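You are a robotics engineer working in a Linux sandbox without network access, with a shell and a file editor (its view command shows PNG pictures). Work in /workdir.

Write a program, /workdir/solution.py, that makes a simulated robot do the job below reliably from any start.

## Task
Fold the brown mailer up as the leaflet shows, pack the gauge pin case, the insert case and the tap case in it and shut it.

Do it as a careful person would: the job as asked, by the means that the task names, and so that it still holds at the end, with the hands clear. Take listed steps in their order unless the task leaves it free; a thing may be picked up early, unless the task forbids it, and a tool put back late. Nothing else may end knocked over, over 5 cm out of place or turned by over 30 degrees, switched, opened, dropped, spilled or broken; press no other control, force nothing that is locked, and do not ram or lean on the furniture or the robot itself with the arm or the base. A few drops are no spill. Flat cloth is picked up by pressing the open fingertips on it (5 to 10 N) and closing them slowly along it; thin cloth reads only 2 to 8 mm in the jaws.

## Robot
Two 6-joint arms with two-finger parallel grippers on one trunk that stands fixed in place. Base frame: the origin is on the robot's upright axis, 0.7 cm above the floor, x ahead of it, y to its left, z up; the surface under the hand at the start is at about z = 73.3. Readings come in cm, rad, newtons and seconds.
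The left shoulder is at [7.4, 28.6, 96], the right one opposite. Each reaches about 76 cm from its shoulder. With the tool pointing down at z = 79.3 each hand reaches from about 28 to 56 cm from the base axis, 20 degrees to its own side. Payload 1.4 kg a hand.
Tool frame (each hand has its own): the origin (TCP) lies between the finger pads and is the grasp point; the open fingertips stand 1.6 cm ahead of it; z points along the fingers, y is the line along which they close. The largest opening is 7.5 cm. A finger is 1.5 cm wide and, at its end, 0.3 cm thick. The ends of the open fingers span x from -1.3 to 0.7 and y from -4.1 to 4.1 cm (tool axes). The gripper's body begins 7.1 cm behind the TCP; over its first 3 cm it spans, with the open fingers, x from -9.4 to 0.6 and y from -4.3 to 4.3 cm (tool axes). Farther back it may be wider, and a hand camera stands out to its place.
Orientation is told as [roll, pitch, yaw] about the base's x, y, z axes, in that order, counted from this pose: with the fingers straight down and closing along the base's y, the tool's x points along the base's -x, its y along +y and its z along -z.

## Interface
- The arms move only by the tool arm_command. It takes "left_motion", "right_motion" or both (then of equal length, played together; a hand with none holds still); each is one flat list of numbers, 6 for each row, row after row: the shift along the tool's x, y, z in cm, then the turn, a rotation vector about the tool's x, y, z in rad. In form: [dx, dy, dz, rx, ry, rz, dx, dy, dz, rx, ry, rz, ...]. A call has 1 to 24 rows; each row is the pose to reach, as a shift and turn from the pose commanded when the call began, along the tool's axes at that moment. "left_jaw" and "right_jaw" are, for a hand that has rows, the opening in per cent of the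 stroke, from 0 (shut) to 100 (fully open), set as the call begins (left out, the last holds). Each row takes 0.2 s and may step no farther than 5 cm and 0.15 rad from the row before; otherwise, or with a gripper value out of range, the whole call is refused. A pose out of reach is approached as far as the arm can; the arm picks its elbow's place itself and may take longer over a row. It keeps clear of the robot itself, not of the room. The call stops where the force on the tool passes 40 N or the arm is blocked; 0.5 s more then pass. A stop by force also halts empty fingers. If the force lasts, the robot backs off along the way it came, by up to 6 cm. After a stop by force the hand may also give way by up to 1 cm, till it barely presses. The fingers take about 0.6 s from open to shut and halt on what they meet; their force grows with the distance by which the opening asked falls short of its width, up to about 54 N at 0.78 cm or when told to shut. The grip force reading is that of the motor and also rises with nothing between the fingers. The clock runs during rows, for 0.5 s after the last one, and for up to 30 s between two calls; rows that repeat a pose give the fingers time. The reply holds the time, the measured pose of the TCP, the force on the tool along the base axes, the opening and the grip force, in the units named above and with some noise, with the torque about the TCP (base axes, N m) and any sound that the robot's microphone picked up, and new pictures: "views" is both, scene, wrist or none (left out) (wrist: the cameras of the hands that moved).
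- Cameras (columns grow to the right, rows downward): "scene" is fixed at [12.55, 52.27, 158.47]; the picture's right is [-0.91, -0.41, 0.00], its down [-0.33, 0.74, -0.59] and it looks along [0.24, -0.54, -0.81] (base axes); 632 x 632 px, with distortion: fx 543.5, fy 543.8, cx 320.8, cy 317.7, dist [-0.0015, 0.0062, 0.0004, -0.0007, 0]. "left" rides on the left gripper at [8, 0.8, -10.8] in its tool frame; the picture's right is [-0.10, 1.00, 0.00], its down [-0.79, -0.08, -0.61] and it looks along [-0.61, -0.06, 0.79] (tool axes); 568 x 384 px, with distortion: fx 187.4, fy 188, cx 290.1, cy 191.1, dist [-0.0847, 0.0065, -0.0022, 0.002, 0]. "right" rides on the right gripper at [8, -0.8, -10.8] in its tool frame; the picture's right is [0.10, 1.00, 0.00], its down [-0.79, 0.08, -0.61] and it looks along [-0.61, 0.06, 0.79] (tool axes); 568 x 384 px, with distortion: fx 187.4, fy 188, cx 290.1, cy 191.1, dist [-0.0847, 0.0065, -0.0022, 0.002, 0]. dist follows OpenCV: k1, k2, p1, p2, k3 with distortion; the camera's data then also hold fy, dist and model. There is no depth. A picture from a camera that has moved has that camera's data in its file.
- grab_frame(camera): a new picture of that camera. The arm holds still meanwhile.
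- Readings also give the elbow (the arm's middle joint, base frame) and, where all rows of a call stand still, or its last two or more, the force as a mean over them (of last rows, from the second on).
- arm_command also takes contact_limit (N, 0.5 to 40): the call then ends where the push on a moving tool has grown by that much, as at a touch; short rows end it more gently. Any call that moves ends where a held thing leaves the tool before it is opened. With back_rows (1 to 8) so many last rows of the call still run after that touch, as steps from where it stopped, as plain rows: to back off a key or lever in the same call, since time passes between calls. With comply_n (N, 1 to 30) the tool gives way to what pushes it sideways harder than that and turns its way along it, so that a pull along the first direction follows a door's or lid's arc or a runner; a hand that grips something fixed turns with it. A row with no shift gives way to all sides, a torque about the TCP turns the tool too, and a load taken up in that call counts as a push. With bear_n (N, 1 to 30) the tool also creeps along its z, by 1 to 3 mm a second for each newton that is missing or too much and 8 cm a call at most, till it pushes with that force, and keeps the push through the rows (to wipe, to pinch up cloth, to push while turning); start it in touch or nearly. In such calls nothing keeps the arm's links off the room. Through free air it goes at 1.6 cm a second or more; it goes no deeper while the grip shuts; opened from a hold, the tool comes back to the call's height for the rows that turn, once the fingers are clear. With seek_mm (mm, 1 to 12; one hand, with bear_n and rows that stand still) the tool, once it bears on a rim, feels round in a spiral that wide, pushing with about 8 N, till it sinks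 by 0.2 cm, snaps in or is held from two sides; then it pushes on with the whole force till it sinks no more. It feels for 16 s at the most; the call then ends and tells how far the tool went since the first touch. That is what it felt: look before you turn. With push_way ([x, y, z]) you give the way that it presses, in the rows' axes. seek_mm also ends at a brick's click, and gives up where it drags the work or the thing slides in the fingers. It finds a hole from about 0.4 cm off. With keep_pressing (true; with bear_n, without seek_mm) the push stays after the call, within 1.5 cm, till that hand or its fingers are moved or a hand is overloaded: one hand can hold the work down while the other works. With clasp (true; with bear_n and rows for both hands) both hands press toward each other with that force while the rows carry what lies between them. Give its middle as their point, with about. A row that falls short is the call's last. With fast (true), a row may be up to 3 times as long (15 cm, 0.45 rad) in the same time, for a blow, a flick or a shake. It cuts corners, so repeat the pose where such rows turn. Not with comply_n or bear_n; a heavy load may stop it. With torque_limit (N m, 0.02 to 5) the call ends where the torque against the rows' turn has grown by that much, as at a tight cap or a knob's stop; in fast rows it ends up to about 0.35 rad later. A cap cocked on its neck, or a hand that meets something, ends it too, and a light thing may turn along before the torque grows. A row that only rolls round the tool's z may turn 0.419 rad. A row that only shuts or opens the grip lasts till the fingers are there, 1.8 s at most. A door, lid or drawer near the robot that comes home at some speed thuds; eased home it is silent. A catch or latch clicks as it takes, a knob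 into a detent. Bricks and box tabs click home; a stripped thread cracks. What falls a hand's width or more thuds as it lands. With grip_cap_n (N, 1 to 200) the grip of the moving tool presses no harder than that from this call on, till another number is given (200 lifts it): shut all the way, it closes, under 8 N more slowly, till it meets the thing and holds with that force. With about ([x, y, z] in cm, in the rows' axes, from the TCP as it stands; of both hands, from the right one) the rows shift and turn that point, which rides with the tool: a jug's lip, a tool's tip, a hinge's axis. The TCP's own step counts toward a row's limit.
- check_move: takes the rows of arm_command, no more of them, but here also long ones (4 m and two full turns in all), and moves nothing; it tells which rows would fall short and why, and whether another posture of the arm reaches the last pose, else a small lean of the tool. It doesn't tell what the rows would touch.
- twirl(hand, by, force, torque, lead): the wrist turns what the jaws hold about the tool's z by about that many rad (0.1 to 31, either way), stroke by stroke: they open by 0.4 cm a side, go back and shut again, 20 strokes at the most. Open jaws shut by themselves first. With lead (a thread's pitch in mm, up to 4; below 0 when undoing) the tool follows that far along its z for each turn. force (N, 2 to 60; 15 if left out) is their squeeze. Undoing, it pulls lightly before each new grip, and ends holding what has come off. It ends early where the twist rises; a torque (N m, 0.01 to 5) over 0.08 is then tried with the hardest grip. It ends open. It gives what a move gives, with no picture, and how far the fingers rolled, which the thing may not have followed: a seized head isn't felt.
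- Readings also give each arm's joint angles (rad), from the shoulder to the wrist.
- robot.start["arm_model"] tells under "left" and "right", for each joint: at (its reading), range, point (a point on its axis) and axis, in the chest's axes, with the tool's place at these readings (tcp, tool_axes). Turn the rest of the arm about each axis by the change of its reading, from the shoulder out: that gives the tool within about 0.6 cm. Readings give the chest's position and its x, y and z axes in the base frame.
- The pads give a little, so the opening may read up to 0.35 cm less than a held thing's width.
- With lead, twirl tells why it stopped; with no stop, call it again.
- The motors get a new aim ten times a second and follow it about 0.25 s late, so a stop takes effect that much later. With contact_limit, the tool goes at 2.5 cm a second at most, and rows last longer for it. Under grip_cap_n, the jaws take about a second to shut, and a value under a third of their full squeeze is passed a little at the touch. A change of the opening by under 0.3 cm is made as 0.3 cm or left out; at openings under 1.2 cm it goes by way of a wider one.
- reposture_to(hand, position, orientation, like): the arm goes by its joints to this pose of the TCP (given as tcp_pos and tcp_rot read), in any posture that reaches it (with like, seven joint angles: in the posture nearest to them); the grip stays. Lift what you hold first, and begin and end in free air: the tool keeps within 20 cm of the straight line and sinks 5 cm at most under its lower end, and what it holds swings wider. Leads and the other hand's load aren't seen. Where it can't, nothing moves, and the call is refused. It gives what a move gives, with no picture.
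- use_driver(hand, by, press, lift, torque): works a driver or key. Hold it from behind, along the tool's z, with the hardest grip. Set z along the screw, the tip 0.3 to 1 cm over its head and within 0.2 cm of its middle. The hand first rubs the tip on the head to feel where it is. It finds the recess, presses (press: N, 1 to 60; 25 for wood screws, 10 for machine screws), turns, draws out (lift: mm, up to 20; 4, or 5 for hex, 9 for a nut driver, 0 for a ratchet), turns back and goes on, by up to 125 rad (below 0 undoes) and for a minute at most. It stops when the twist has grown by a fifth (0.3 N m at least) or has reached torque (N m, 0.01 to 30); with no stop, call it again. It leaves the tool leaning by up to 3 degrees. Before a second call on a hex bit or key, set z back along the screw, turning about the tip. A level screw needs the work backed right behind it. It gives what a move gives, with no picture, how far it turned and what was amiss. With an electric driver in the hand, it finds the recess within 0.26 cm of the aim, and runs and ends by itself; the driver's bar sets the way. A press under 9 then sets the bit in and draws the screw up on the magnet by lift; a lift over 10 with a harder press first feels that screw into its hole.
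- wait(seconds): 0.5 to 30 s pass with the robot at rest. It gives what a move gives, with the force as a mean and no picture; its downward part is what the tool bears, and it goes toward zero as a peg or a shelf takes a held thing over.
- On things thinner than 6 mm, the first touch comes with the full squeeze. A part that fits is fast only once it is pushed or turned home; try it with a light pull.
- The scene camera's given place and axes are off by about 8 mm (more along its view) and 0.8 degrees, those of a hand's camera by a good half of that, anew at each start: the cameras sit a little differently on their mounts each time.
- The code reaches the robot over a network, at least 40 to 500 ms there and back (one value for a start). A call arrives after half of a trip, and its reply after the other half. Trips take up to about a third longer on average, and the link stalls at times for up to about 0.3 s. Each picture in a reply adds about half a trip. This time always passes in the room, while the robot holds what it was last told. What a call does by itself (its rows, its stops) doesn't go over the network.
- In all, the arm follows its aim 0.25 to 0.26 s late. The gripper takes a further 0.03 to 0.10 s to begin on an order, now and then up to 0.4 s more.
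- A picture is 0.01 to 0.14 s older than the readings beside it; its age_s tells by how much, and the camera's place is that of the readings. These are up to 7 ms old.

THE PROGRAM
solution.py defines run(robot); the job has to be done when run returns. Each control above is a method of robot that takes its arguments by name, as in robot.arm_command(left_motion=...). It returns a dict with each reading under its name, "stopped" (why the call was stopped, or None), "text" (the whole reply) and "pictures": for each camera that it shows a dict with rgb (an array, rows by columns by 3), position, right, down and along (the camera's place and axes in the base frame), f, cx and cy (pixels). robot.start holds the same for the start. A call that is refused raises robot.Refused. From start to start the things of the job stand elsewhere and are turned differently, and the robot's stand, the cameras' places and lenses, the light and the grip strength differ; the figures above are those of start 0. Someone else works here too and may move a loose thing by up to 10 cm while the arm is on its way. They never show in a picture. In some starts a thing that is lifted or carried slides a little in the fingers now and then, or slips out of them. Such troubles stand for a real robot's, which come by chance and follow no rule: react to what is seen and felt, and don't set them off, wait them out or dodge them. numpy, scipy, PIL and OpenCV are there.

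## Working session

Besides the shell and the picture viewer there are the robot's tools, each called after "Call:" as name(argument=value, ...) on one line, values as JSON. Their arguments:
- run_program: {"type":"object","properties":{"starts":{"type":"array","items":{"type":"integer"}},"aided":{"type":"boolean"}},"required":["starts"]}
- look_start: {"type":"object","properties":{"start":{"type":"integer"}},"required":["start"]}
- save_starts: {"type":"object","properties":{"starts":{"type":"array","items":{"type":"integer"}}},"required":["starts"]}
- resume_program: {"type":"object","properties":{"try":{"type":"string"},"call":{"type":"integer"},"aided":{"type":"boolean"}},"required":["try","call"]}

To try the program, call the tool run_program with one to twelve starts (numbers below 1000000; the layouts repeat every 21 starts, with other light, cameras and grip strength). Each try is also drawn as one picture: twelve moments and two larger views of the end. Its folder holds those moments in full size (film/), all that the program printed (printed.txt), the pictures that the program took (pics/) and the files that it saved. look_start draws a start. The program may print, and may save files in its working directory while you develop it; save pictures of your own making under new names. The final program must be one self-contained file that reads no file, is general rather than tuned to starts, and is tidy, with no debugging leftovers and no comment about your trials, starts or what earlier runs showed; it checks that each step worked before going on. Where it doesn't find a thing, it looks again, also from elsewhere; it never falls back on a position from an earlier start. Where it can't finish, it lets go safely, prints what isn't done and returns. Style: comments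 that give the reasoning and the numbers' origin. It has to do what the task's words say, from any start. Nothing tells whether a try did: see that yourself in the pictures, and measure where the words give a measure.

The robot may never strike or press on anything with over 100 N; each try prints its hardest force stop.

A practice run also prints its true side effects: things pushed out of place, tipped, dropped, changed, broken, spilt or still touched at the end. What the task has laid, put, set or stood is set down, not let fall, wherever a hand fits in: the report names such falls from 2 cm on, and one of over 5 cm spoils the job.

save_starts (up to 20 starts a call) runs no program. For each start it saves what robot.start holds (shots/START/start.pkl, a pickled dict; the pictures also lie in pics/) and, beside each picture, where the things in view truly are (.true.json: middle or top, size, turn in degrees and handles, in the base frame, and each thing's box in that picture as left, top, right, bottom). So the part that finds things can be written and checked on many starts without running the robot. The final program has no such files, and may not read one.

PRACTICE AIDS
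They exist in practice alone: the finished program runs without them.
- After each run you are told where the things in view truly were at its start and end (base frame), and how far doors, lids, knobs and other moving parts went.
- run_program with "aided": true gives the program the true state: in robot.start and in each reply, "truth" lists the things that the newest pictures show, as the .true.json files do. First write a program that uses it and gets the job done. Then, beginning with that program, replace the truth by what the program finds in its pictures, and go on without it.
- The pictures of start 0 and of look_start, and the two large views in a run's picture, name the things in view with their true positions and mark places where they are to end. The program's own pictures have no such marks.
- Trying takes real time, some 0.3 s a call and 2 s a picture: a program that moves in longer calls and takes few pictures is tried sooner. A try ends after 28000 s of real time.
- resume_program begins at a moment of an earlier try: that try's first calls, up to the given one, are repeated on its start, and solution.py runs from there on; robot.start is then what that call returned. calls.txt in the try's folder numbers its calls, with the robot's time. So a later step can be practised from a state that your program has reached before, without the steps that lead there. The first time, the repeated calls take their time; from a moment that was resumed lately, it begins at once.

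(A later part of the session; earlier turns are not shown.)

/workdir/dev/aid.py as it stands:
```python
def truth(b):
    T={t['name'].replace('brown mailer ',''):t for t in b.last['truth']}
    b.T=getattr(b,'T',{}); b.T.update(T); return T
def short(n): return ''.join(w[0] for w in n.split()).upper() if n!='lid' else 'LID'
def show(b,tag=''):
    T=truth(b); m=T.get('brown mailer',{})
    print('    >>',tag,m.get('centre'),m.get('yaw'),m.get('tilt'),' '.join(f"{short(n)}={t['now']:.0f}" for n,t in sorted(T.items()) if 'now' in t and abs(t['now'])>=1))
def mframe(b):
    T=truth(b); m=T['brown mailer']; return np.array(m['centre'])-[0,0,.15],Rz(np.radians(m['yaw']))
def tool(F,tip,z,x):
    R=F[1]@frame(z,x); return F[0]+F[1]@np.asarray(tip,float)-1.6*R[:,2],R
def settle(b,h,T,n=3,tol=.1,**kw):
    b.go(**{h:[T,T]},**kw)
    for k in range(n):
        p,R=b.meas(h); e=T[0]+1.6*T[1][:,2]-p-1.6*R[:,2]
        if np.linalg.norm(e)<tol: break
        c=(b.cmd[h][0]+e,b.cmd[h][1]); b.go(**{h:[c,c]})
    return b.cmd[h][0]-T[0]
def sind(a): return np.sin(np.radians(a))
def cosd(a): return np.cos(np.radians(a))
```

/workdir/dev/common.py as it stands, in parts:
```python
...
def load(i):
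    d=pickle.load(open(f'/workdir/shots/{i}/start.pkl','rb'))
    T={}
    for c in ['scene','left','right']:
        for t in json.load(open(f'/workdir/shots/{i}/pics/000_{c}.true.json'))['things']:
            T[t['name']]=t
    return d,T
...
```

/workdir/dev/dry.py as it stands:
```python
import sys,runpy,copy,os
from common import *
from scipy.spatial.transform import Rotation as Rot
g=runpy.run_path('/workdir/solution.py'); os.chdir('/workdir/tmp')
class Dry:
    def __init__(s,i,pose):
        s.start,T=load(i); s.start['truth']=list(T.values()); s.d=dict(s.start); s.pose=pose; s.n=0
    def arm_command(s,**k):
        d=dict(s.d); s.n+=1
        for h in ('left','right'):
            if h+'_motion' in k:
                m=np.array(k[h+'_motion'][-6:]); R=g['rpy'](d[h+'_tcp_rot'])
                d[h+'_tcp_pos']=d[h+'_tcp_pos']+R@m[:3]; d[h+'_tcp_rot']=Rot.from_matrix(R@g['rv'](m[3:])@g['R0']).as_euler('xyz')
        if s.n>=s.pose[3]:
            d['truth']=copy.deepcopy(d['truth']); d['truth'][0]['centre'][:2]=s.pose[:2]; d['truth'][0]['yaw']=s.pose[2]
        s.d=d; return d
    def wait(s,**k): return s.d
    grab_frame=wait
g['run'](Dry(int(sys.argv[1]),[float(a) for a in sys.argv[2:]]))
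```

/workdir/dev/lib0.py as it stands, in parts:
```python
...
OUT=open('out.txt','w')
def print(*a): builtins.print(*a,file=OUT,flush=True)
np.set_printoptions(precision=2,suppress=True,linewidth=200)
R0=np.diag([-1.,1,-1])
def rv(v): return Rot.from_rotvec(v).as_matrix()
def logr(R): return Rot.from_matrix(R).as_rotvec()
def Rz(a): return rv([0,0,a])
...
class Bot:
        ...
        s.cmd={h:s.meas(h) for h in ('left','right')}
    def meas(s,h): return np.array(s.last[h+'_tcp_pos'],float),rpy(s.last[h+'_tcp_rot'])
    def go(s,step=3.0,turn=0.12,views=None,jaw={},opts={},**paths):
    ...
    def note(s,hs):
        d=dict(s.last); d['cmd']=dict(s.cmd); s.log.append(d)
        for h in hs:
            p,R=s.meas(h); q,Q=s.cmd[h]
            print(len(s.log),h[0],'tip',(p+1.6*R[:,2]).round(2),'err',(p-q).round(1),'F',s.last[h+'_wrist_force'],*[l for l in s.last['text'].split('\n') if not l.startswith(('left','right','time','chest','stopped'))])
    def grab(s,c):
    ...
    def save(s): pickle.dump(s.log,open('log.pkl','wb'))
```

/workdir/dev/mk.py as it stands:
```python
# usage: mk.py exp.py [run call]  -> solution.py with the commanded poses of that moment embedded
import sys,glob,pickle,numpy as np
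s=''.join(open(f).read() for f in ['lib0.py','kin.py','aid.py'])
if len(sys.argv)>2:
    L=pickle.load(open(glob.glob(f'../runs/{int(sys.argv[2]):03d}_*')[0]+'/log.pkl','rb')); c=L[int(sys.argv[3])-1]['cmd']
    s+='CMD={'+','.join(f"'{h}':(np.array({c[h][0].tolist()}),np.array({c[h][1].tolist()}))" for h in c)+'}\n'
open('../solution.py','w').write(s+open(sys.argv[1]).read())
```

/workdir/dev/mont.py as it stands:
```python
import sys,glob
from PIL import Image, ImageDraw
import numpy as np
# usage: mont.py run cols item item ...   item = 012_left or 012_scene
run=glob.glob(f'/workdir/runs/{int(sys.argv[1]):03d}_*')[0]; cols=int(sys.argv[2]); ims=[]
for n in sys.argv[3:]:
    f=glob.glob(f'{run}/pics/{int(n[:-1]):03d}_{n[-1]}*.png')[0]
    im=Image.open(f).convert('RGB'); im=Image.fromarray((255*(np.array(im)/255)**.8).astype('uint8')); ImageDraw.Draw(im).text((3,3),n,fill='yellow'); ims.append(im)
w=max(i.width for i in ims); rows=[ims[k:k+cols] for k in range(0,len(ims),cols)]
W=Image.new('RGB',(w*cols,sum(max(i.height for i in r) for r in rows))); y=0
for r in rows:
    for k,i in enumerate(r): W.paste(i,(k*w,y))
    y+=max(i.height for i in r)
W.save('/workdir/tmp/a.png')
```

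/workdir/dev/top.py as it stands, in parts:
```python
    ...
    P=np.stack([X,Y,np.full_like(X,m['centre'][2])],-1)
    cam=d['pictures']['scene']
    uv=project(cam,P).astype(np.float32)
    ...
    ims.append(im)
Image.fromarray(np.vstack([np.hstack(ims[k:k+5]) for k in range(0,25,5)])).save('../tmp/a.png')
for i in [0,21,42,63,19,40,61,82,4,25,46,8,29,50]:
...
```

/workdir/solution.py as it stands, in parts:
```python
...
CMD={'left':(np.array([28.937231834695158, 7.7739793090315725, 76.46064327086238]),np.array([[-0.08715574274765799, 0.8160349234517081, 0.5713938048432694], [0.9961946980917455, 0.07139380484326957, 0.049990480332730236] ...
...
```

View /workdir/tmp/a.png

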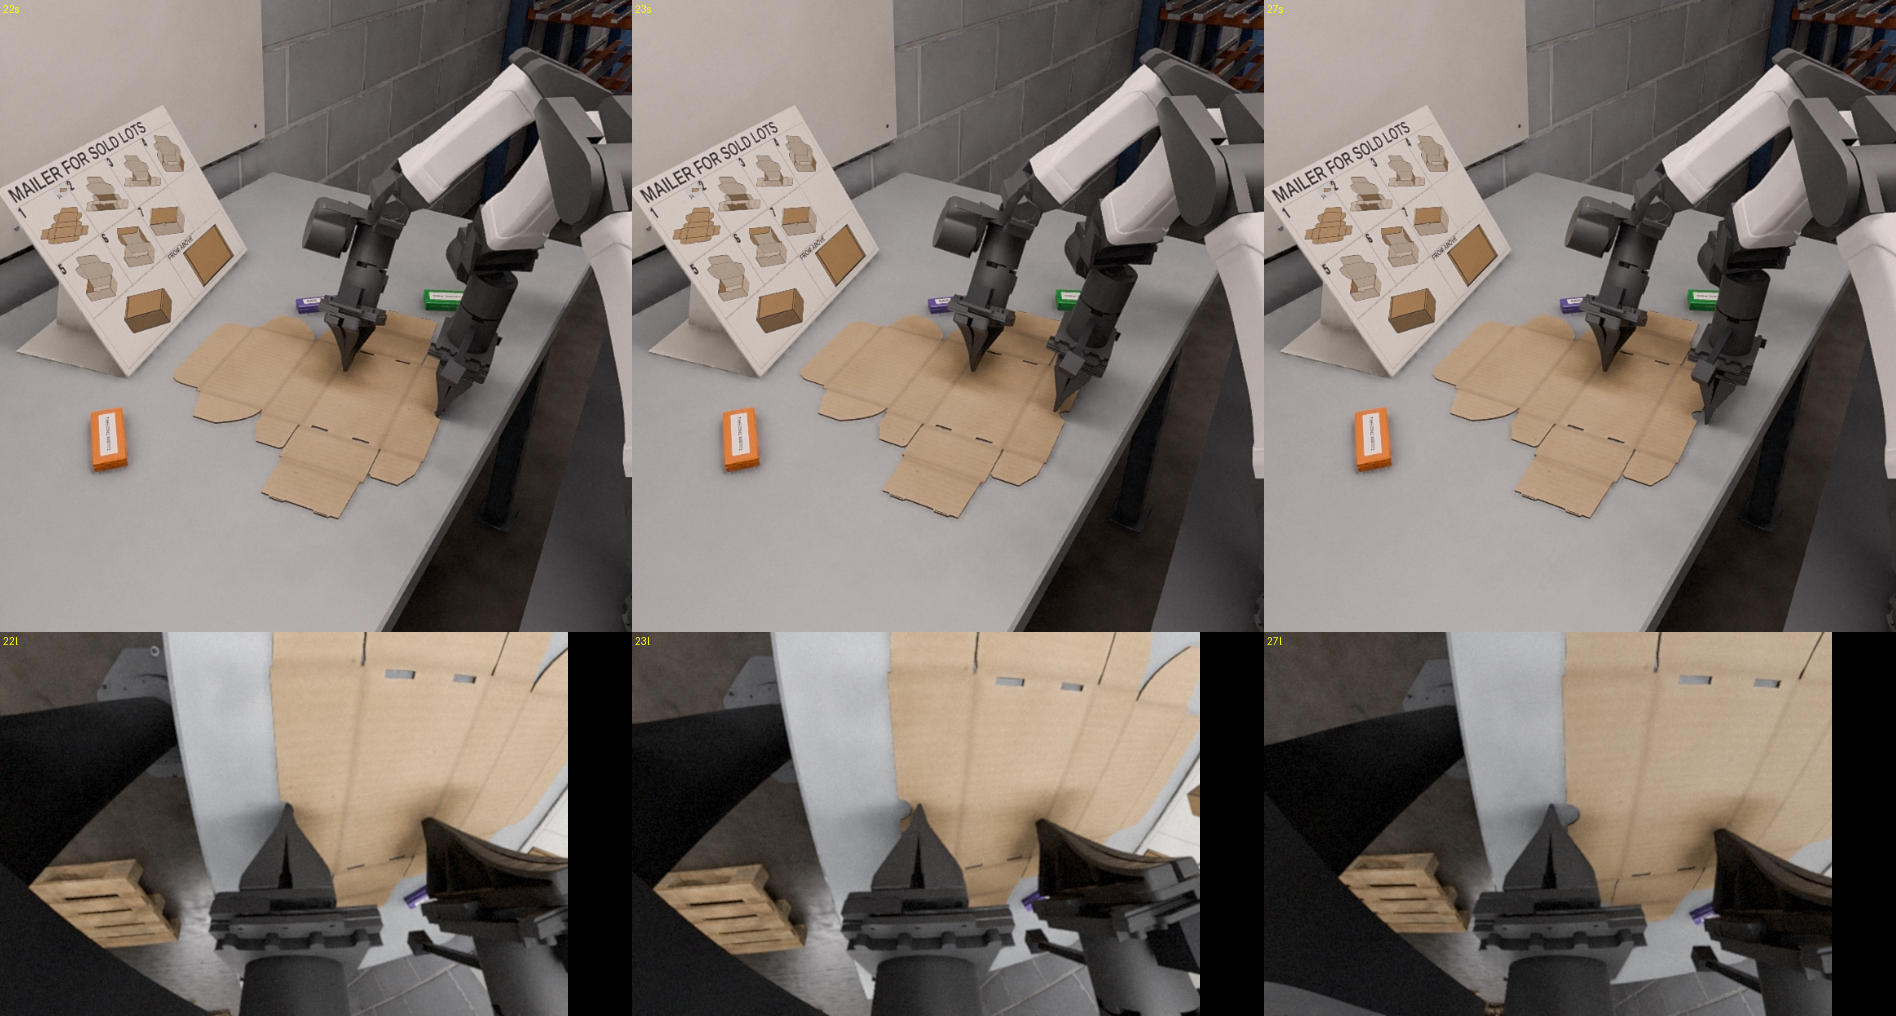

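```bash
cd /workdir
mkdir -p src; cat > dev/vis0.py <<'E'
HALF=0.15
def mirror(P): return [(-x,y) for x,y in P][::-1]
def flip(P): return [(x,-y) for x,y in P][::-1]
def both(P): return P+mirror(P)
EAR=[(9.5,5.68),(14.2,5.68),(14.5,6.0),(14.5,9.6),(12.0,10.9),(9.5,11.1)]
SHAPES={
 'floor':(None,None,both([(9.8,-5.4),(9.8,5.4)])),
 'front':('floor',(0,-5.4),both([(0.55,-10.25),(0.95,-10.65),(1.1,-11.2),(9.5,-11.2),(9.5,-5.4)])),
 'back':('floor',(0,5.4),both([(9.5,5.4),(9.5,11.2)])),
 'lid':('back',(0,11.2),both([(8.7,11.2),(8.7,21.7)])),
 'tuck':('lid',(0,21.7),both([(8.35,21.7),(8.2,25.1),(7.9,26.0),(7.3,26.65),(6.4,26.9)])),
}
for side,s in (('right',1),('left',-1)):
    m=(lambda P:P) if s>0 else mirror
    SHAPES[side+' front ear']=('front',(9.5*s,0),m(flip(EAR)))
    SHAPES[side+' back ear']=('back',(9.5*s,0),m(EAR))
    SHAPES[side+' outer']=('floor',(9.8*s,0),m([(9.8,-5.5),(15.6,-5.5),(15.6,5.5),(9.8,5.5)]))
    SHAPES[side+' top']=(side+' outer',(15.6*s,0),m([(15.6,-5.2),(16.3,-5.2),(16.3,5.2),(15.6,5.2)]))
    SHAPES[side+' inner']=(side+' top',(16.3*s,0),m([(16.3,-5.15),(21.95,-4.8),(21.95,-3.7),(22.25,-3.6),(22.25,-2.1),(21.95,-2.0),(21.95,2.0),(22.25,2.1),(22.25,3.6),(21.95,3.7),(21.95,4.8),(16.3,5.15)]))
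    SHAPES[side+' wing']=('lid',(8.7*s,0),m([(8.7,11.5),(10.4,12.1),(11.7,13.2),(12.9,14.8),(13.6,16.3),(13.6,19.3),(8.7,21.1)]))
PANELS=list(SHAPES)
class Camera:
    def __init__(s,pic):
        s.p=np.array(pic['position'],float); s.R=np.array([pic['right'],pic['down'],pic['along']],float).T
        s.f=np.array([pic['f'],pic['fy']]); s.c=np.array([pic['cx'],pic['cy']]); s.dist=np.array(pic['dist'],float); s.rgb=pic['rgb']
    def project(s,P):
        q=(np.asarray(P,float)-s.p)@s.R; z=np.maximum(q[...,2],.05); x=q[...,0]/z; y=q[...,1]/z
        k1,k2,p1,p2,_=s.dist; r2=x*x+y*y; g=1+k1*r2+k2*r2*r2
        return np.stack([x*g+2*p1*x*y+p2*(r2+2*x*x),y*g+p1*(r2+2*y*y)+2*p2*x*y],-1)*s.f+s.c
def sample(img,uv):
    uv=np.clip(uv,-9,3000).astype(np.float32); sh=uv.shape[:-1]; uv=uv.reshape(len(uv),-1,2)
    return cv2.remap(img,uv[...,0],uv[...,1],cv2.INTER_LINEAR).reshape(sh+img.shape[2:])
def brownness(rgb):
    f=cv2.GaussianBlur(rgb.astype(np.float32),(0,0),.7)
    return (f[...,0]-f[...,2])/(f.sum(-1)+30),f.mean(-1)
E
cat > dev/pnp.py <<'E'
exec(open('lib0.py').read().replace("def print(","def print_(")); exec(open('kin.py').read()); exec(open('vis0.py').read())
import copy,sys,glob
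from PIL import Image
from scipy.optimize import least_squares
def flat_edges():
    P=[];N=[]
    for n,(_,_,poly) in SHAPES.items():
        poly=np.array(poly)
        for a,b in zip(poly,np.roll(poly,-1,0)):
            L=np.linalg.norm(b-a); t=(b-a)/L; nn=np.array([t[1],-t[0]])
            for u in np.arange(.25,L-.1,.5):
                p=a+t*u
                if all(cv2.pointPolygonTest(np.float32(q[2]),tuple(p+.45*nn),False)<0 for q in SHAPES.values()): P.append(p);N.append(nn)
    return np.c_[P,np.zeros(len(P))],np.c_[N,np.zeros(len(P))]
EP,EN=flat_edges()
def moved(cam,x):
    c=copy.copy(cam); piv=cam.p+cam.R[:,2]*14; R=rv(x[3:]); c.p=piv+R@(cam.p-piv)+x[:3]; c.R=R@cam.R; return c
def fit(cam,c,Rm):
    br,lum=brownness(cam.rgb); P0=EP@Rm.T+c; N=EN@Rm.T; T=np.cross(UP,N); x=np.zeros(6)
    for W in (30,30,20,12,8,5,4,4):
        cm=moved(cam,x); u=cm.project(P0); t=cm.project(P0+.05*T)-u; n=np.c_[t[:,1],-t[:,0]]; n/=np.linalg.norm(n,axis=1)[:,None]+1e-9
        n*=np.sign(((cm.project(P0+.05*N)-u)*n).sum(1))[:,None]
        P=P0+HALF*UP*np.sign(((cm.project(P0+.05*UP)-u)*n).sum(1))[:,None]; u=cm.project(P)
        s=np.arange(-W,W+.1,.5); uv=u[:,None]+s[None,:,None]*n[:,None]
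        b=sample(br,uv); l=sample(lum,uv); g=(b[:,:-4]-b[:,4:])*(np.minimum(l[:,:-4],l[:,4:])>60)
        k=g.argmax(1); i=np.arange(len(k)); ok=(g.max(1)>.04)&(l[i,np.minimum(k+10,len(s)-1)]>80)
        m=u+s[k+2][:,None]*n
        if ok.sum()<30: return None
        r=least_squares(lambda x:np.r_[((moved(cam,x).project(P[ok])-m[ok])*n[ok]).sum(1),x[:3],x[3:]*10],x,loss='cauchy',f_scale=W/6); x=r.x
    return x,moved(cam,x),P,ok,np.median(abs(r.fun))
if __name__=='__main__':
  ims=[]
  for run in sys.argv[1:]:
    L=pickle.load(open(glob.glob(f'../runs/{int(run):03d}_*')[0]+'/log.pkl','rb'))
    for i,d in enumerate(L):
        for h,pic in d.get('pictures',{}).items():
            m=[t for t in d['truth'] if t['name']=='brown mailer']
            if h=='scene' or not m: continue
            r=fit(Camera(pic),np.array(m[0]['centre']),Rz(np.radians(m[0]['yaw'])))
            if r is None: continue
            x,cm,P,ok,e=r
            print(run,i+1,h[0],np.array(d[h+'_tcp_pos']).round(0),np.delete(d[h+'_joint angles'],2).round(1),'dp',x[:3],'dr',np.degrees(x[3:]).round(1),ok.sum(),round(e,2),d[h+'_wrist_force'])
            im=pic['rgb'].copy()
            for u,o in zip(cm.project(P),ok):
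                if abs(u).max()<2000: cv2.circle(im,tuple(np.round(u).astype(int)),0,(255,0,0) if o else (0,0,255),-1)
            ims.append(im)
  Image.fromarray(np.vstack([np.hstack([ims[0],ims[len(ims)//3]]),np.hstack([ims[2*len(ims)//3],ims[-1]])])).save('../tmp/a.png')
E
cd dev; python3 pnp.py 3 6 8
```

```text
3 2 l [ 34.  34. 101.] [ 0.  -0.   1.7  1.4  1.6 -2. ] dp [0.56 0.84 0.92] dr [-0.8  1.2  3.1] 221 0.04 [5.4, -1.7, 1.9]
3 3 l [ 34.  34. 101.] [ 0.   0.1  1.6  1.4  1.6 -1.3] dp [0.14 0.99 1.04] dr [-0.9  1.1  2.6] 213 0.06 [-5.5, -0.5, -3.4]
3 4 l [ 34.  34. 101.] [-0.1  0.2  1.5  1.5  1.6 -0.6] dp [-0.36  0.69  1.16] dr [-0.9  0.8  2.6] 240 0.03 [-5.5, -1.5, -4.6]
3 5 l [ 34.  34. 102.] [-0.2  0.2  1.5  1.5  1.6  0.1] dp [-0.46  0.22  1.25] dr [-1.1  0.8  2.6] 291 0.03 [-5.4, -1.1, -2.3]
3 6 l [ 34.  34. 101.] [-0.2  0.2  1.5  1.5  1.6  0.8] dp [-0.23 -0.22  1.05] dr [-1.3  0.6  2.5] 184 0.03 [6.0, 0.5, 2.9]
3 7 l [ 34.  34. 101.] [-0.3  0.1  1.6  1.5  1.6  1.5] dp [-0.28 -0.05  0.63] dr [-1.9 -0.6  2.2] 40 0.09 [5.5, 0.4, 3.2]
3 8 l [ 34.  34. 102.] [-0.3  0.1  1.5  1.5  1.6  0.9] dp [-0.17 -0.12  1.25] dr [-1.2  0.5  3.7] 161 0.03 [-6.4, -0.3, -3.2]
3 9 l [ 34.  34. 102.] [-0.2  0.2  1.5  1.5  1.6  0.2] dp [-0.45  0.31  1.37] dr [-1.   0.8  3.8] 302 0.02 [-5.3, 0.0, -4.0]
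3 10 l [ 34.  34. 101.] [-0.1  0.2  1.5  1.5  1.6 -0.5] dp [-0.55  0.69  1.05] dr [-0.9  0.7  3.9] 183 0.04 [4.9, 0.9, 2.0]
3 11 l [ 34.  34. 101.] [ 0.   0.1  1.6  1.5  1.6 -1.2] dp [0.04 1.08 0.8 ] dr [-0.9  1.1  3.5] 161 0.02 [5.3, 1.5, 2.5]
3 12 l [41. 14. 90.] [0.4 0.6 1.4 1.2 1.6 0.6] dp [-0.55  0.52  1.02] dr [0.1 1.3 2.9] 240 0.02 [-6.6, 2.6, -1.4]
3 13 l [42. 13. 76.] [0.4 0.8 1.6 0.7 1.6 0.7] dp [-0.54  0.47  0.82] dr [-0.   1.2  3.1] 209 0.03 [0.0, 0.3, 1.9]
6 1 r [ 30. -30.  95.] [-0.   0.1  1.9  1.2  1.6  0. ] dp [-0.36 -0.4   0.48] dr [ 0.  -2.1 -2.1] 172 0.02 [5.0, 0.7, 1.5]
6 1 l [47.  4. 86.] [0.6 0.8 1.1 0.9 1.7 0.6] dp [-0.89  0.79  0.51] dr [-0.4  1.5  2.8] 246 0.04 [-6.9, 5.6, -1.2]
6 4 l [43.  0. 76.] [0.7 0.8 1.5 0.4 1.8 0.7] dp [-0.61  1.17  0.22] dr [-0.1  0.8  3.7] 212 0.09 [7.2, -1.9, 6.4]
6 5 l [39.  0. 83.] [0.7 0.7 1.5 0.7 1.8 0.7] dp [-0.72  0.82  0.23] dr [-0.   1.1  3. ] 236 0.03 [0.5, 0.0, -3.9]
6 11 l [29.  8. 76.] [ 1.1  0.6  2.3  0.   2.1 -0.5] dp [-0.36  1.52  0.48] dr [-0.4  0.7  2.5] 179 0.06 [-3.6, 0.3, 8.4]
6 12 l [31.  7. 76.] [ 1.1  0.6  2.3  0.   2.1 -0.5] dp [-0.26  1.59  0.48] dr [-0.4  0.8  2.5] 177 0.12 [0.0, -1.1, -0.4]
6 27 l [31.  7. 79.] [ 1.1  0.5  2.2  0.2  2.1 -0.6] dp [-0.2   1.59  0.46] dr [-0.4  0.9  2.7] 185 0.04 [2.8, -3.7, -3.4]
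8 5 l [31. -0. 76.] [ 1.   0.8  1.7  0.5  1.8 -0.5] dp [-0.13  1.67  0.56] dr [0.5 1.  2.9] 119 0.05 [-1.9, 1.4, 5.2]
8 6 l [33. -0. 76.] [ 1.   0.8  1.6  0.6  1.8 -0.5] dp [-0.21  1.58  0.57] dr [0.4 1.2 2.6] 97 0.04 [-7.9, 3.8, 4.9]
8 7 l [35.  1. 77.] [ 0.9  0.8  1.6  0.6  1.8 -0.6] dp [-0.21  1.56  0.47] dr [0.4 1.2 2.9] 122 0.07 [-0.9, 0.7, -3.1]
8 9 l [32.  1. 76.] [ 1.   0.7  1.8  0.5  1.8 -0.5] dp [-0.13  1.6   0.67] dr [0.6 0.8 2.9] 125 0.06 [-3.0, -4.4, 14.0]
8 10 l [32.  1. 76.] [ 0.9  0.8  1.6  0.7  1.7 -0.6] dp [-0.24  1.27  0.62] dr [0.5 1.3 3. ] 72 0.2 [-17.7, 2.5, 16.3]
8 11 l [33.  1. 76.] [ 0.9  0.8  1.6  0.7  1.7 -0.6] dp [-0.26  1.12  0.28] dr [0.2 1.1 3.1] 70 0.05 [-15.0, 0.7, 13.7]
8 13 l [32.  1. 76.] [ 1.   0.8  1.8  0.5  1.9 -0.5] dp [0.05 1.52 1.03] dr [0.3 0.2 2.7] 153 0.03 [-10.0, 5.0, 31.9]
8 14 l [33.  1. 76.] [ 1.   0.8  1.6  0.7  1.7 -0.6] dp [-0.17  1.26  0.97] dr [0.4 1.  2.9] 87 0.16 [-17.4, 0.6, 32.9]
8 15 l [33.  1. 76.] [ 0.9  0.8  1.6  0.7  1.7 -0.6] dp [-0.19  1.13  0.29] dr [0.1 0.9 3.1] 69 0.07 [-14.0, -1.2, 15.6]
8 27 l [27.  1. 76.] [ 1.2  0.7  1.9  0.4  2.  -0.4] dp [0.07 1.78 0.39] dr [0.2 0.4 3. ] 202 0.02 [3.5, -4.7, -1.5]
```

```bash
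cd /workdir/dev; python3 - <<'E'
s=open('lib0.py').read()
s=s.replace("if not l.startswith(('left','right','time','chest','stopped'))","if not l.startswith(('left_','right_','left j','right j','time','chest','stop'))")
open('lib0.py','w').write(s)
E
cat > e4.py <<'E'
def run(robot):
    b=Bot(robot)
    try:
        F=mframe(b); D=[0,.3,-1]
        b.go(left=([30,30,95],R0),right=tool(F,[0,0,10],D,[0,-1,0]),views='both')
        b.go(right=tool(F,[0,0,1.5],D,[0,-1,0]))
        b.go(right=tool(F,[0,0,-1.5],D,[0,-1,0]),step=.7)
        G=(np.array([36,0,F[0][2]]),Rz(-np.radians(88)))
        for k in range(3):
            b.go(right=tool(G,[0,0,-1.5],D,[0,-1,0]),step=1,turn=.04,views='both'); show(b,'dragged')
            F=mframe(b); G=(G[0]+np.r_[[37.5,0]-F[0][:2],0],G[1]@F[1].T@Rz(-np.radians(96)))
        b.go(right=tool(F,[0,0,-1],D,[0,-1,0]))
        b.go(right=tool(F,[0,0,8],D,[0,-1,0]),views='both'); show(b)
        F=mframe(b)
        zr=[-sind(30),0,-cosd(30)]
        b.go(right=tool(F,[6,3.5,4],zr,[1,0,0]),jaw={'right':0})
        b.go(right=tool(F,[6,3.5,-3],zr,[1,0,0]),step=.7)
        z=[.3,sind(30),-cosd(30)]; x=[-1,0,0]
        def fin(p):
            q,R=tool(F,p,z,x); y=R[:,1]*(1 if R[2,1]>0 else -1); return q+3.75*y,R
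        b.go(left=fin([-6,-13.5,6]))
        b.go(left=fin([-6,-13.5,-3.5]),step=1,views='both'); show(b)
        b.go(left=fin([-6,-8.5,-3]),step=.5,views='both'); show(b,'under')
        for p in ((-8,-1),(-8,1),(-7,2.5),(-6,3.5),(-4.5,3.5),(-7,3),(-10,1.5),(-3,3),(-2,2.5),(-5,3.5),(-8,2),(-10,1.5),(-4,3.5),(-1.5,1.5),(-4,3.5),(-8,2)):
            b.go(left=fin([-6,*p]),step=.5,views='both'); show(b,p)
        b.last=robot.wait(seconds=20); b.note([]); b.go(left=b.cmd['left'],views='both'); show(b,'waited')
    finally: b.save()
E
python3 mk.py e4.py; python3 dry.py 14 37.5 0 -96 4; tail -2 ../tmp/out.txt
cat > out.sh <<'E'
cd /workdir; d=$(ls -d runs/* | tail -1); echo $d; cat $d/out.txt; ls $d/pics | grep png | sed 's/_\(.\).*/\1/' | tr '\n' ' '; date
E
```

```text
tail: cannot open '../tmp/out.txt' for reading: No such file or directory
```

Call:
run_program(starts=[14], aided=true)

```text
start 14: the program ran to its end; ended at 109 s after 31 calls; force stops 0; side effects: lot mailer is still touched; picture: runs/009_start14/film.png
truly, at the start (base frame, cm): brown mailer middle [46.9, -3.1, 74.6], turned -109.0 degrees; gauge pin case middle [39.8, -37.7, 75.3], turned 148.0 degrees; brown mailer inside top [47.3, -3.3, 74.8], turned -109.0 degrees; insert case middle [55.3, 27.9, 75.3], turned -166.0 degrees; tap case middle [50.8, -49.3, 75.3], turned 100.0 degrees; brown mailer right inner wall middle [40.6, -21.2, 74.6], turned to 0.0 degrees (shut 90.0, open 0.0); brown mailer right wall top middle [41.6, -18.2, 74.6], turned to 0.0 degrees (shut 90.0, open 0.0); brown mailer right front ear middle [35.3, -11.6, 74.6], turned to -0.0 degrees (shut 90.0, open 0.0); brown mailer right outer wall middle [42.7, -15.2, 74.6], turned to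 -0.0 degrees (shut 90.0, open 0.0); brown mailer front wall middle [39.1, -0.4, 74.6], turned to 0.0 degrees (shut 90.0, open 0.0); brown mailer left front ear middle [43.1, 10.8, 74.6], turned to -0.0 degrees (shut 90.0, open 0.0); brown mailer right back ear middle [50.7, -17.0, 74.6], turned to 0.0 degrees (shut 90.0, open 0.0); brown mailer left outer wall middle [51.1, 8.9, 74.6], turned to -0.0 degrees (shut 90.0, open 0.0); brown mailer left wall top middle [52.2, 12.0, 74.6], turned to 0.0 degrees (shut 90.0, open 0.0); brown mailer right lid wing middle [58.9, -18.8, 74.6], turned to 0.0 degrees (shut 90.0, open 0.0); brown mailer left inner wall middle [53.2, 15.0, 74.6], turned to 0.0 degrees (shut 90.0, open 0.0)
truly, at the end (base frame, cm): brown mailer middle [40.4, 2.4, 74.6], turned -109.0 degrees; gauge pin case middle [39.8, -37.7, 75.3], turned 148.0 degrees; brown mailer inside top [40.8, 2.2, 74.8], turned -109.0 degrees; insert case middle [55.3, 27.9, 75.3], turned -166.0 degrees; tap case middle [50.8, -49.3, 75.3], turned 100.0 degrees; brown mailer front wall middle [32.6, 5.0, 74.7], turned to 1.1 degrees (shut 90.0, open 0.0); brown mailer right back ear middle [44.4, -11.5, 74.6], turned to 0.0 degrees (shut 90.0, open 0.0); brown mailer right outer wall middle [36.4, -9.7, 74.6], turned to 0.0 degrees (shut 90.0, open 0.0); brown mailer back wall middle [48.3, -0.3, 74.6], turned to 0.0 degrees (shut 90.0, open 0.0); brown mailer left front ear middle [36.4, 16.2, 74.7], turned to 0.0 degrees (shut 90.0, open 0.0); brown mailer right wall top middle [35.3, -12.8, 74.6], turned to -0.0 degrees (shut 90.0, open 0.0); brown mailer left outer wall middle [44.5, 14.5, 74.6], turned to 0.0 degrees (shut 90.0, open 0.0); brown mailer right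 front ear middle [28.9, -6.3, 74.7], turned to 0.1 degrees (shut 90.0, open 0.0); brown mailer right inner wall middle [34.3, -15.8, 74.6], turned to -0.0 degrees (shut 90.0, open 0.0); brown mailer right lid wing middle [52.6, -13.1, 74.6], turned to 0.0 degrees (shut 90.0, open 0.0); brown mailer left wall top middle [45.5, 17.5, 74.6], turned to -0.0 degrees (shut 90.0, open 0.0)
truly, parts that move: brown mailer right inner wall turns from 90 (shut) to 0 (open) degrees: 0 at the start, 0 to 0 on the way, -0 at the end; brown mailer right wall top turns from 90 (shut) to 0 (open) degrees: 0 at the start, 0 to 0 on the way, -0 at the end; brown mailer right front ear turns from 90 (shut) to 0 (open) degrees: -0 at the start, -0 to 0.1 on the way, 0.1 at the end; brown mailer right outer wall turns from 90 (shut) to 0 (open) degrees: -0 at the start, -0 to -0 on the way, 0 at the end; brown mailer front wall turns from 90 (shut) to 0 (open) degrees: 0 at the start, 0 to 4.1 on the way, 1.1 at the end; brown mailer left front ear turns from 90 (shut) to 0 (open) degrees: -0 at the start, -0 to -0 on the way, 0 at the end; brown mailer right back ear turns from 90 (shut) to 0 (open) degrees: 0 at the start, 0 to 0 on the way, 0 at the end; brown mailer left outer wall turns from 90 (shut) to 0 (open) degrees: -0 at the start, -0 to 0.1 on the way, 0 at the end
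```

```bash
sh /workdir/dev/out.sh
```

```text
runs/009_start14
1 l tip [30.18 29.82 93.44] err [ 0.2 -0.2  0. ] F [1.8, 0.4, 2.0]
1 r tip [47.11 -2.65 84.8 ] err [0.2 0.4 0.3] F [-6.9, -6.1, -1.8]
2 r tip [46.53 -3.21 77.1 ] err [-0.3 -0.1  1.2] F [-0.1, -0.2, 2.4]
3 r tip [47.15 -2.77 75.04] err [0.2 0.3 2.1] F [-3.5, -2.3, 5.8]
4 r tip [39.62  0.25 75.03] err [3.4 0.3 2. ] F [6.5, 3.1, 6.1]
    >> dragged [41.9, -1.2, 74.6] -112.0 0 
5 r tip [35.67  2.27 75.05] err [3.9 1.  2. ] F [5.1, 2.0, 5.7]
    >> dragged [39.1, 0.7, 74.6] -107.0 0 
6 r tip [33.84  2.47 75.05] err [3.6 1.9 2. ] F [5.6, 2.6, 5.3]
    >> dragged [37.9, 1.2, 74.6] -103.0 0 
7 r tip [36.95  2.07 75.06] err [-0.9  0.8  1.6] F [-6.9, -4.4, 5.7]
8 r tip [37.77  1.68 81.48] err [-0.1  0.5 -1. ] F [-0.8, -0.2, -0.9]
    >>  [38.2, 1.1, 74.6] -104.0 0 
9 r tip [40.38 -5.52 78.34] err [ 0.2  0.1 -0.1] F [2.8, 3.3, -0.9]
10 r tip [40.87 -4.75 74.88] err [0.7 0.8 3.4] F [-7.6, -6.2, 20.2]
11 l tip [29.59  9.9  82.42] err [-0.1  0.5  0.1] F [0.0, 1.9, 1.7]
12 l tip [29.92  9.56 73.46] err [0.2 0.1 0.6] F [-2.4, 2.3, 9.6]
    >>  [38.8, 1.7, 74.6] -104.0 0 
13 l tip [34.36  8.16 73.8 ] err [-0.2 -0.   0.5] F [-3.9, 2.1, 2.8]
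    >> under [39.1, 1.8, 74.6] -104.0 0 
14 l tip [34.32  8.78 74.37] err [-0.7  0.7 -0.9] F [-0.9, 0.3, -4.1]
    >> (-8, -1) [39.2, 1.9, 74.6] -104.0 0 FW=1
15 l tip [34.03  9.02 76.07] err [-1.   0.9 -1.2] F [-0.8, -0.1, -6.3]
    >> (-8, 1) [39.6, 2.0, 74.6] -105.0 0 FW=4
16 l tip [34.39  9.32 76.86] err [-1.6  1.4 -1.9] F [-2.1, 0.1, -5.1]
    >> (-7, 2.5) [40.1, 2.2, 74.6] -108.0 0 FW=3
17 l tip [36.43  8.03 78.86] err [-0.5  0.4 -0.9] F [0.1, -0.3, -3.2]
    >> (-6, 3.5) [40.3, 2.3, 74.6] -109.0 0 FW=1
18 l tip [38.44  7.15 80.29] err [-0.  -0.1  0.4] F [-4.1, 1.9, 1.4]
    >> (-4.5, 3.5) [40.3, 2.3, 74.6] -109.0 0 FW=1
19 l tip [35.8   8.03 78.64] err [-0.2  0.2 -0.7] F [4.2, -1.9, -2.6]
    >> (-7, 3) [40.3, 2.3, 74.6] -109.0 0 FW=1
20 l tip [32.86  8.68 77.19] err [-0.2  0.1 -0.6] F [3.9, -1.8, -2.4]
    >> (-10, 1.5) [40.4, 2.3, 74.6] -109.0 0 FW=1
21 l tip [39.82  6.94 79.68] err [-0.1  0.1  0.3] F [-4.0, 3.1, 1.5]
    >> (-3, 3) [40.4, 2.3, 74.6] -109.0 0 FW=1
22 l tip [40.54  6.85 78.98] err [-0.3  0.2  0.1] F [-4.3, 2.4, 1.7]
    >> (-2, 2.5) [40.4, 2.3, 74.6] -109.0 0 FW=1
23 l tip [38.34  7.19 79.48] err [ 0.4 -0.2 -0.3] F [4.6, -2.7, -3.8]
    >> (-5, 3.5) [40.4, 2.3, 74.6] -109.0 0 FW=1
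24 l tip [34.76  8.12 77.59] err [-0.2  0.  -0.7] F [4.0, -2.5, -3.7]
    >> (-8, 2) [40.4, 2.3, 74.6] -109.0 0 FW=1
25 l tip [32.88  8.75 77.13] err [-0.2  0.2 -0.7] F [3.7, -1.3, -3.1]
    >> (-10, 1.5) [40.4, 2.3, 74.6] -109.0 0 FW=1
26 l tip [38.79  7.15 80.22] err [-0.2  0.1  0.4] F [-4.5, 1.0, 2.0]
    >> (-4, 3.5) [40.4, 2.3, 74.6] -109.0 0 FW=1
27 l tip [40.72  6.99 77.77] err [-0.6  0.5 -0. ] F [-4.8, 2.0, 2.9]
    >> (-1.5, 1.5) [40.4, 2.3, 74.6] -109.0 0 FW=1
28 l tip [39.48  6.97 79.64] err [ 0.6 -0.1 -0.2] F [4.3, -2.4, -2.9]
    >> (-4, 3.5) [40.4, 2.3, 74.6] -109.0 0 FW=1
29 l tip [34.81  8.25 77.7 ] err [-0.2  0.2 -0.6] F [4.2, -2.6, -2.8]
    >> (-8, 2) [40.4, 2.3, 74.6] -109.0 0 FW=1
31 l tip [34.92  8.2  77.8 ] err [-0.1  0.1 -0.5] F [4.9, -1.5, -2.5]
    >> waited [40.4, 2.4, 74.6] -109.0 0 FW=1
000l 000r 000s 001l 001r 001s 004r 004s 005r 005s 006r 006s 008r 008s 013l 013s 014l 014s 015l 015s 016l 016s 017l 017s 018l 018s 019l 019s 020l 020s 021l 021s 022l 022s 023l 023s 024l 024s 025l 025s 026l 026s 027l 027s 028l 028s 029l 029s 030l 030s 033l 033s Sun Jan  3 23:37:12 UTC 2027
```

```bash
cd /workdir; python3 dev/mont.py 9 3 13l 14l 15l 16l 17l 18l
```

```text
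(no output)
```

View /workdir/tmp/a.png

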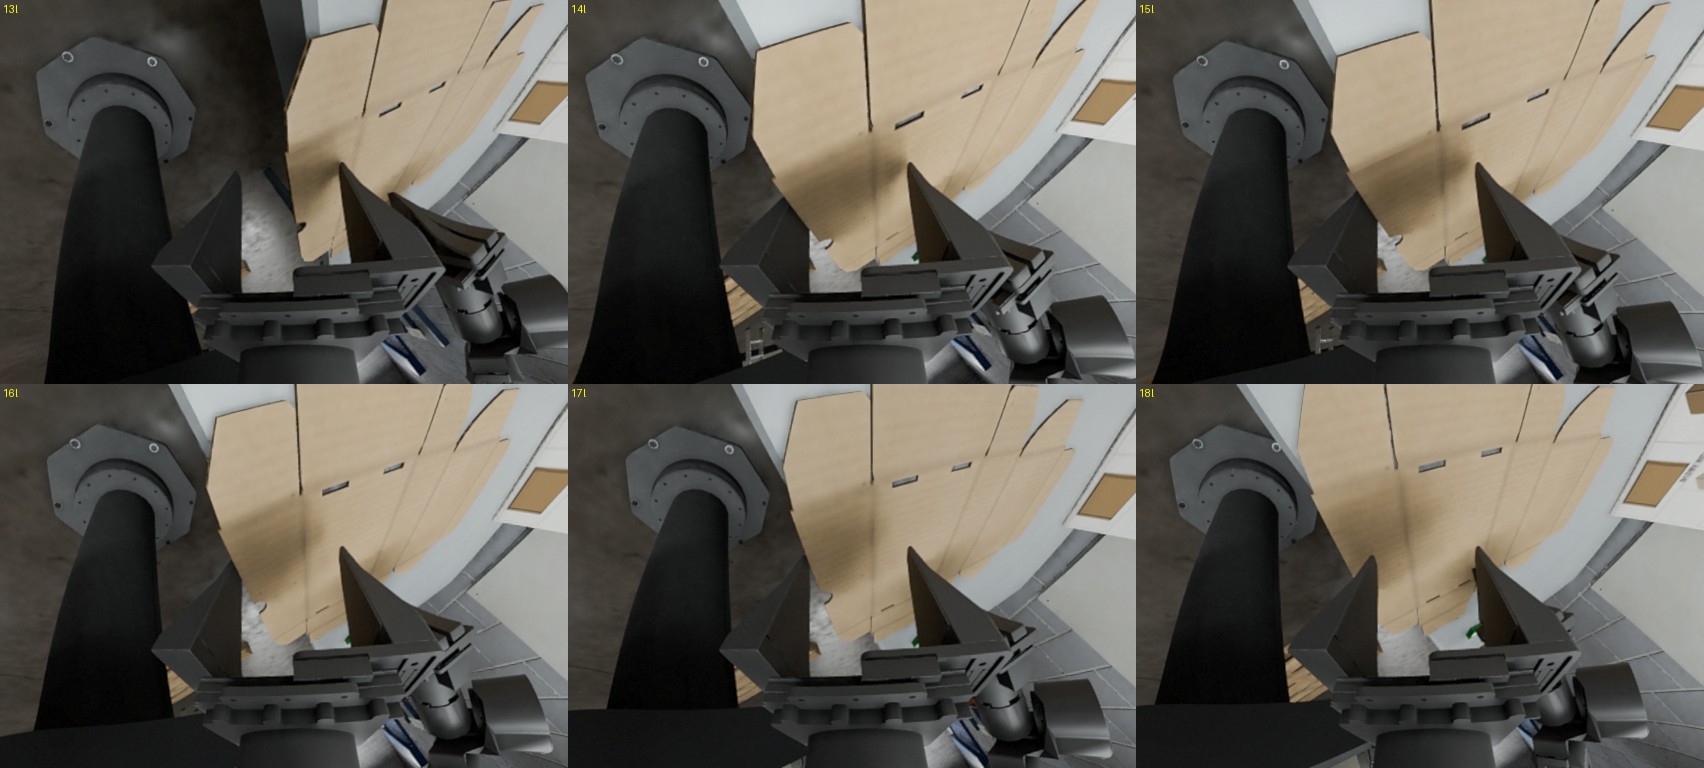

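```bash
cd /workdir/dev; cat > e5.py <<'E'
def run(robot):
    b=Bot(robot); b.cmd=CMD
    try:
        F=mframe(b); x=[-1,0,0]
        b.go(right=[(b.cmd['right'][0]+[0,0,10],None),([40,-22,86],None)])
        def at(a,r=2.5,dz=0,dy=0): return tool(F,[-5,-5.4-r*cosd(a)+dy,.15+r*sind(a)+dz],[0,cosd(a),-sind(a)],x)
        def tq(): print('       T',b.last['left_torque'],b.last['left_gripper_width'],np.degrees(logr(b.meas('left')[1]@b.cmd['left'][1].T)))
        b.go(left=tool(F,[-5,-7.5,-.5],[0,cosd(45),-sind(45)],x),step=.5,views='both',jaw={'left':70}); show(b)
        b.go(left=tool(F,[-5,-7.5,-.3],[0,cosd(45),-sind(45)],x),step=.5,views='both',jaw={'left':40}); show(b)
        b.go(left=[at(45,dz=-1)]*3,step=.5,views='both',jaw={'left':0}); show(b); tq()
        for top in (60,90,110,125):
            for a in (top-15,top):
                b.go(left=at(a,dz=-1),step=.5,turn=.05,views='scene',jaw={'left':0}); show(b,a); tq()
            b.go(left=at(top-10,dz=0),step=.5,turn=.05,views='scene'); show(b,'back10'); tq()
            b.go(left=[at(top-10,dz=.3)]*4,views='both',jaw={'left':70}); show(b,'open'); tq()
            if top in (90,125):
                b.last=robot.wait(seconds=20); b.note([]); b.go(left=b.cmd['left'],views='scene'); show(b,'waited')
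            F=mframe(b)
    finally: b.save()
E
python3 mk.py e5.py 9 13
```

```text
(no output)
```

Call:
resume_program(try="009_start14", call=13, aided=true)

```text
start 14: the program crashed; ended at 103 s after 18 calls; force stops 0; side effects: lot mailer front is still touched; picture: runs/010_start14/film.png
truly, at the start (base frame, cm): brown mailer middle [46.9, -3.1, 74.6], turned -109.0 degrees; gauge pin case middle [39.8, -37.7, 75.3], turned 148.0 degrees; brown mailer inside top [47.3, -3.3, 74.8], turned -109.0 degrees; insert case middle [55.3, 27.9, 75.3], turned -166.0 degrees; tap case middle [50.8, -49.3, 75.3], turned 100.0 degrees; brown mailer right inner wall middle [40.6, -21.2, 74.6], turned to 0.0 degrees (shut 90.0, open 0.0); brown mailer right wall top middle [41.6, -18.2, 74.6], turned to 0.0 degrees (shut 90.0, open 0.0); brown mailer right front ear middle [35.3, -11.6, 74.6], turned to -0.0 degrees (shut 90.0, open 0.0); brown mailer right outer wall middle [42.7, -15.2, 74.6], turned to -0.0 degrees (shut 90.0, open 0.0); brown mailer front wall middle [39.1, -0.4, 74.6], turned to 0.0 degrees (shut 90.0, open 0.0); brown mailer left front ear middle [43.1, 10.8, 74.6], turned to -0.0 degrees (shut 90.0, open 0.0); brown mailer right back ear middle [50.7, -17.0, 74.6], turned to 0.0 degrees (shut 90.0, open 0.0); brown mailer left outer wall middle [51.1, 8.9, 74.6], turned to -0.0 degrees (shut 90.0, open 0.0); brown mailer left wall top middle [52.2, 12.0, 74.6], turned to 0.0 degrees (shut 90.0, open 0.0); brown mailer right lid wing middle [58.9, -18.8, 74.6], turned to 0.0 degrees (shut 90.0, open 0.0); brown mailer left inner wall middle [53.2, 15.0, 74.6], turned to 0.0 degrees (shut 90.0, open 0.0)
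truly, at the end (base frame, cm): brown mailer middle [43.6, -2.2, 74.6], turned -109.0 degrees; gauge pin case middle [39.8, -37.7, 75.3], turned 148.0 degrees; insert case middle [55.3, 27.9, 75.3], turned -166.0 degrees; tap case middle [50.8, -49.3, 75.3], turned 100.0 degrees; brown mailer left front ear middle [40.9, 11.2, 77.0], turned to 0.0 degrees (shut 90.0, open 0.0); brown mailer front wall middle [37.1, 0.0, 77.1], turned to 58.4 degrees (shut 90.0, open 0.0); brown mailer left outer wall middle [47.7, 9.9, 74.6], turned to 0.6 degrees (shut 90.0, open 0.0); brown mailer right inner wall middle [37.5, -20.3, 74.6], turned to -0.0 degrees (shut 90.0, open 0.0); brown mailer right wall top middle [38.5, -17.3, 74.6], turned to 0.0 degrees (shut 90.0, open 0.0); brown mailer left wall top middle [48.7, 13.0, 74.7], turned to 0.0 degrees (shut 90.0, open 0.0); brown mailer right outer wall middle [39.5, -14.3, 74.6], turned to -0.0 degrees (shut 90.0, open 0.0); brown mailer right back ear middle [47.5, -16.0, 74.6], turned to 0.1 degrees (shut 90.0, open 0.0); brown mailer left inner wall middle [49.8, 16.0, 74.7], turned to 0.0 degrees (shut 90.0, open 0.0); brown mailer right front ear middle [33.3, -11.2, 77.0], turned to 0.1 degrees (shut 90.0, open 0.0); brown mailer left back ear middle [55.2, 6.4, 74.7], turned to 1.1 degrees (shut 90.0, open 0.0); brown mailer back wall middle [51.5, -4.9, 74.6], turned to -0.0 degrees (shut 90.0, open 0.0)
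truly, parts that move: brown mailer right inner wall turns from 90 (shut) to 0 (open) degrees: 0 at the start, 0 to 0 on the way, -0 at the end; brown mailer right wall top turns from 90 (shut) to 0 (open) degrees: 0 at the start, 0 to 0 on the way, 0 at the end; brown mailer right front ear turns from 90 (shut) to 0 (open) degrees: -0 at the start, -0 to 0.1 on the way, 0.1 at the end; brown mailer right outer wall turns from 90 (shut) to 0 (open) degrees: -0 at the start, -0 to 0.2 on the way, -0 at the end; brown mailer front wall turns from 90 (shut) to 0 (open) degrees: 0 at the start, 0 to 108.7 on the way, 58.4 at the end; brown mailer left front ear turns from 90 (shut) to 0 (open) degrees: -0 at the start, -0 to -0 on the way, 0 at the end; brown mailer right back ear turns from 90 (shut) to 0 (open) degrees: 0 at the start, 0 to 0.1 on the way, 0.1 at the end; brown mailer left outer wall turns from 90 (shut) to 0 (open) degrees: -0 at the start, -0 to 0.9 on the way, 0.6 at the end
Traceback (most recent call last):
  File "solution.py", line 116, in run
    b.go(left=at(a,dz=-1),step=.5,turn=.05,views='scene',jaw={'left':0}); show(b,a); tq()
    ~~~~^^^^^^^^^^^^^^^^^^^^^^^^^^^^^^^^^^^^^^^^^^^^^^^^^^^^^^^^^^^^^^^^
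  File "solution.py", line 32, in go
    if ik(h,*o)[1]<0: raise RuntimeError(f'unreachable {h} {o[0]} {ik(h,*o)}')
                      ^^^^^^^^^^^^^^^^^^^^^^^^^^^^^^^^^^^^^^^^^^^^^^^^^^^^^^^^
RuntimeError: unreachable left [41.45  3.83 77.45] (array([ 0.68,  1.4 ,  0.42,  1.65,  1.45, -1.24]), np.float64(-0.11336168340657315))
```

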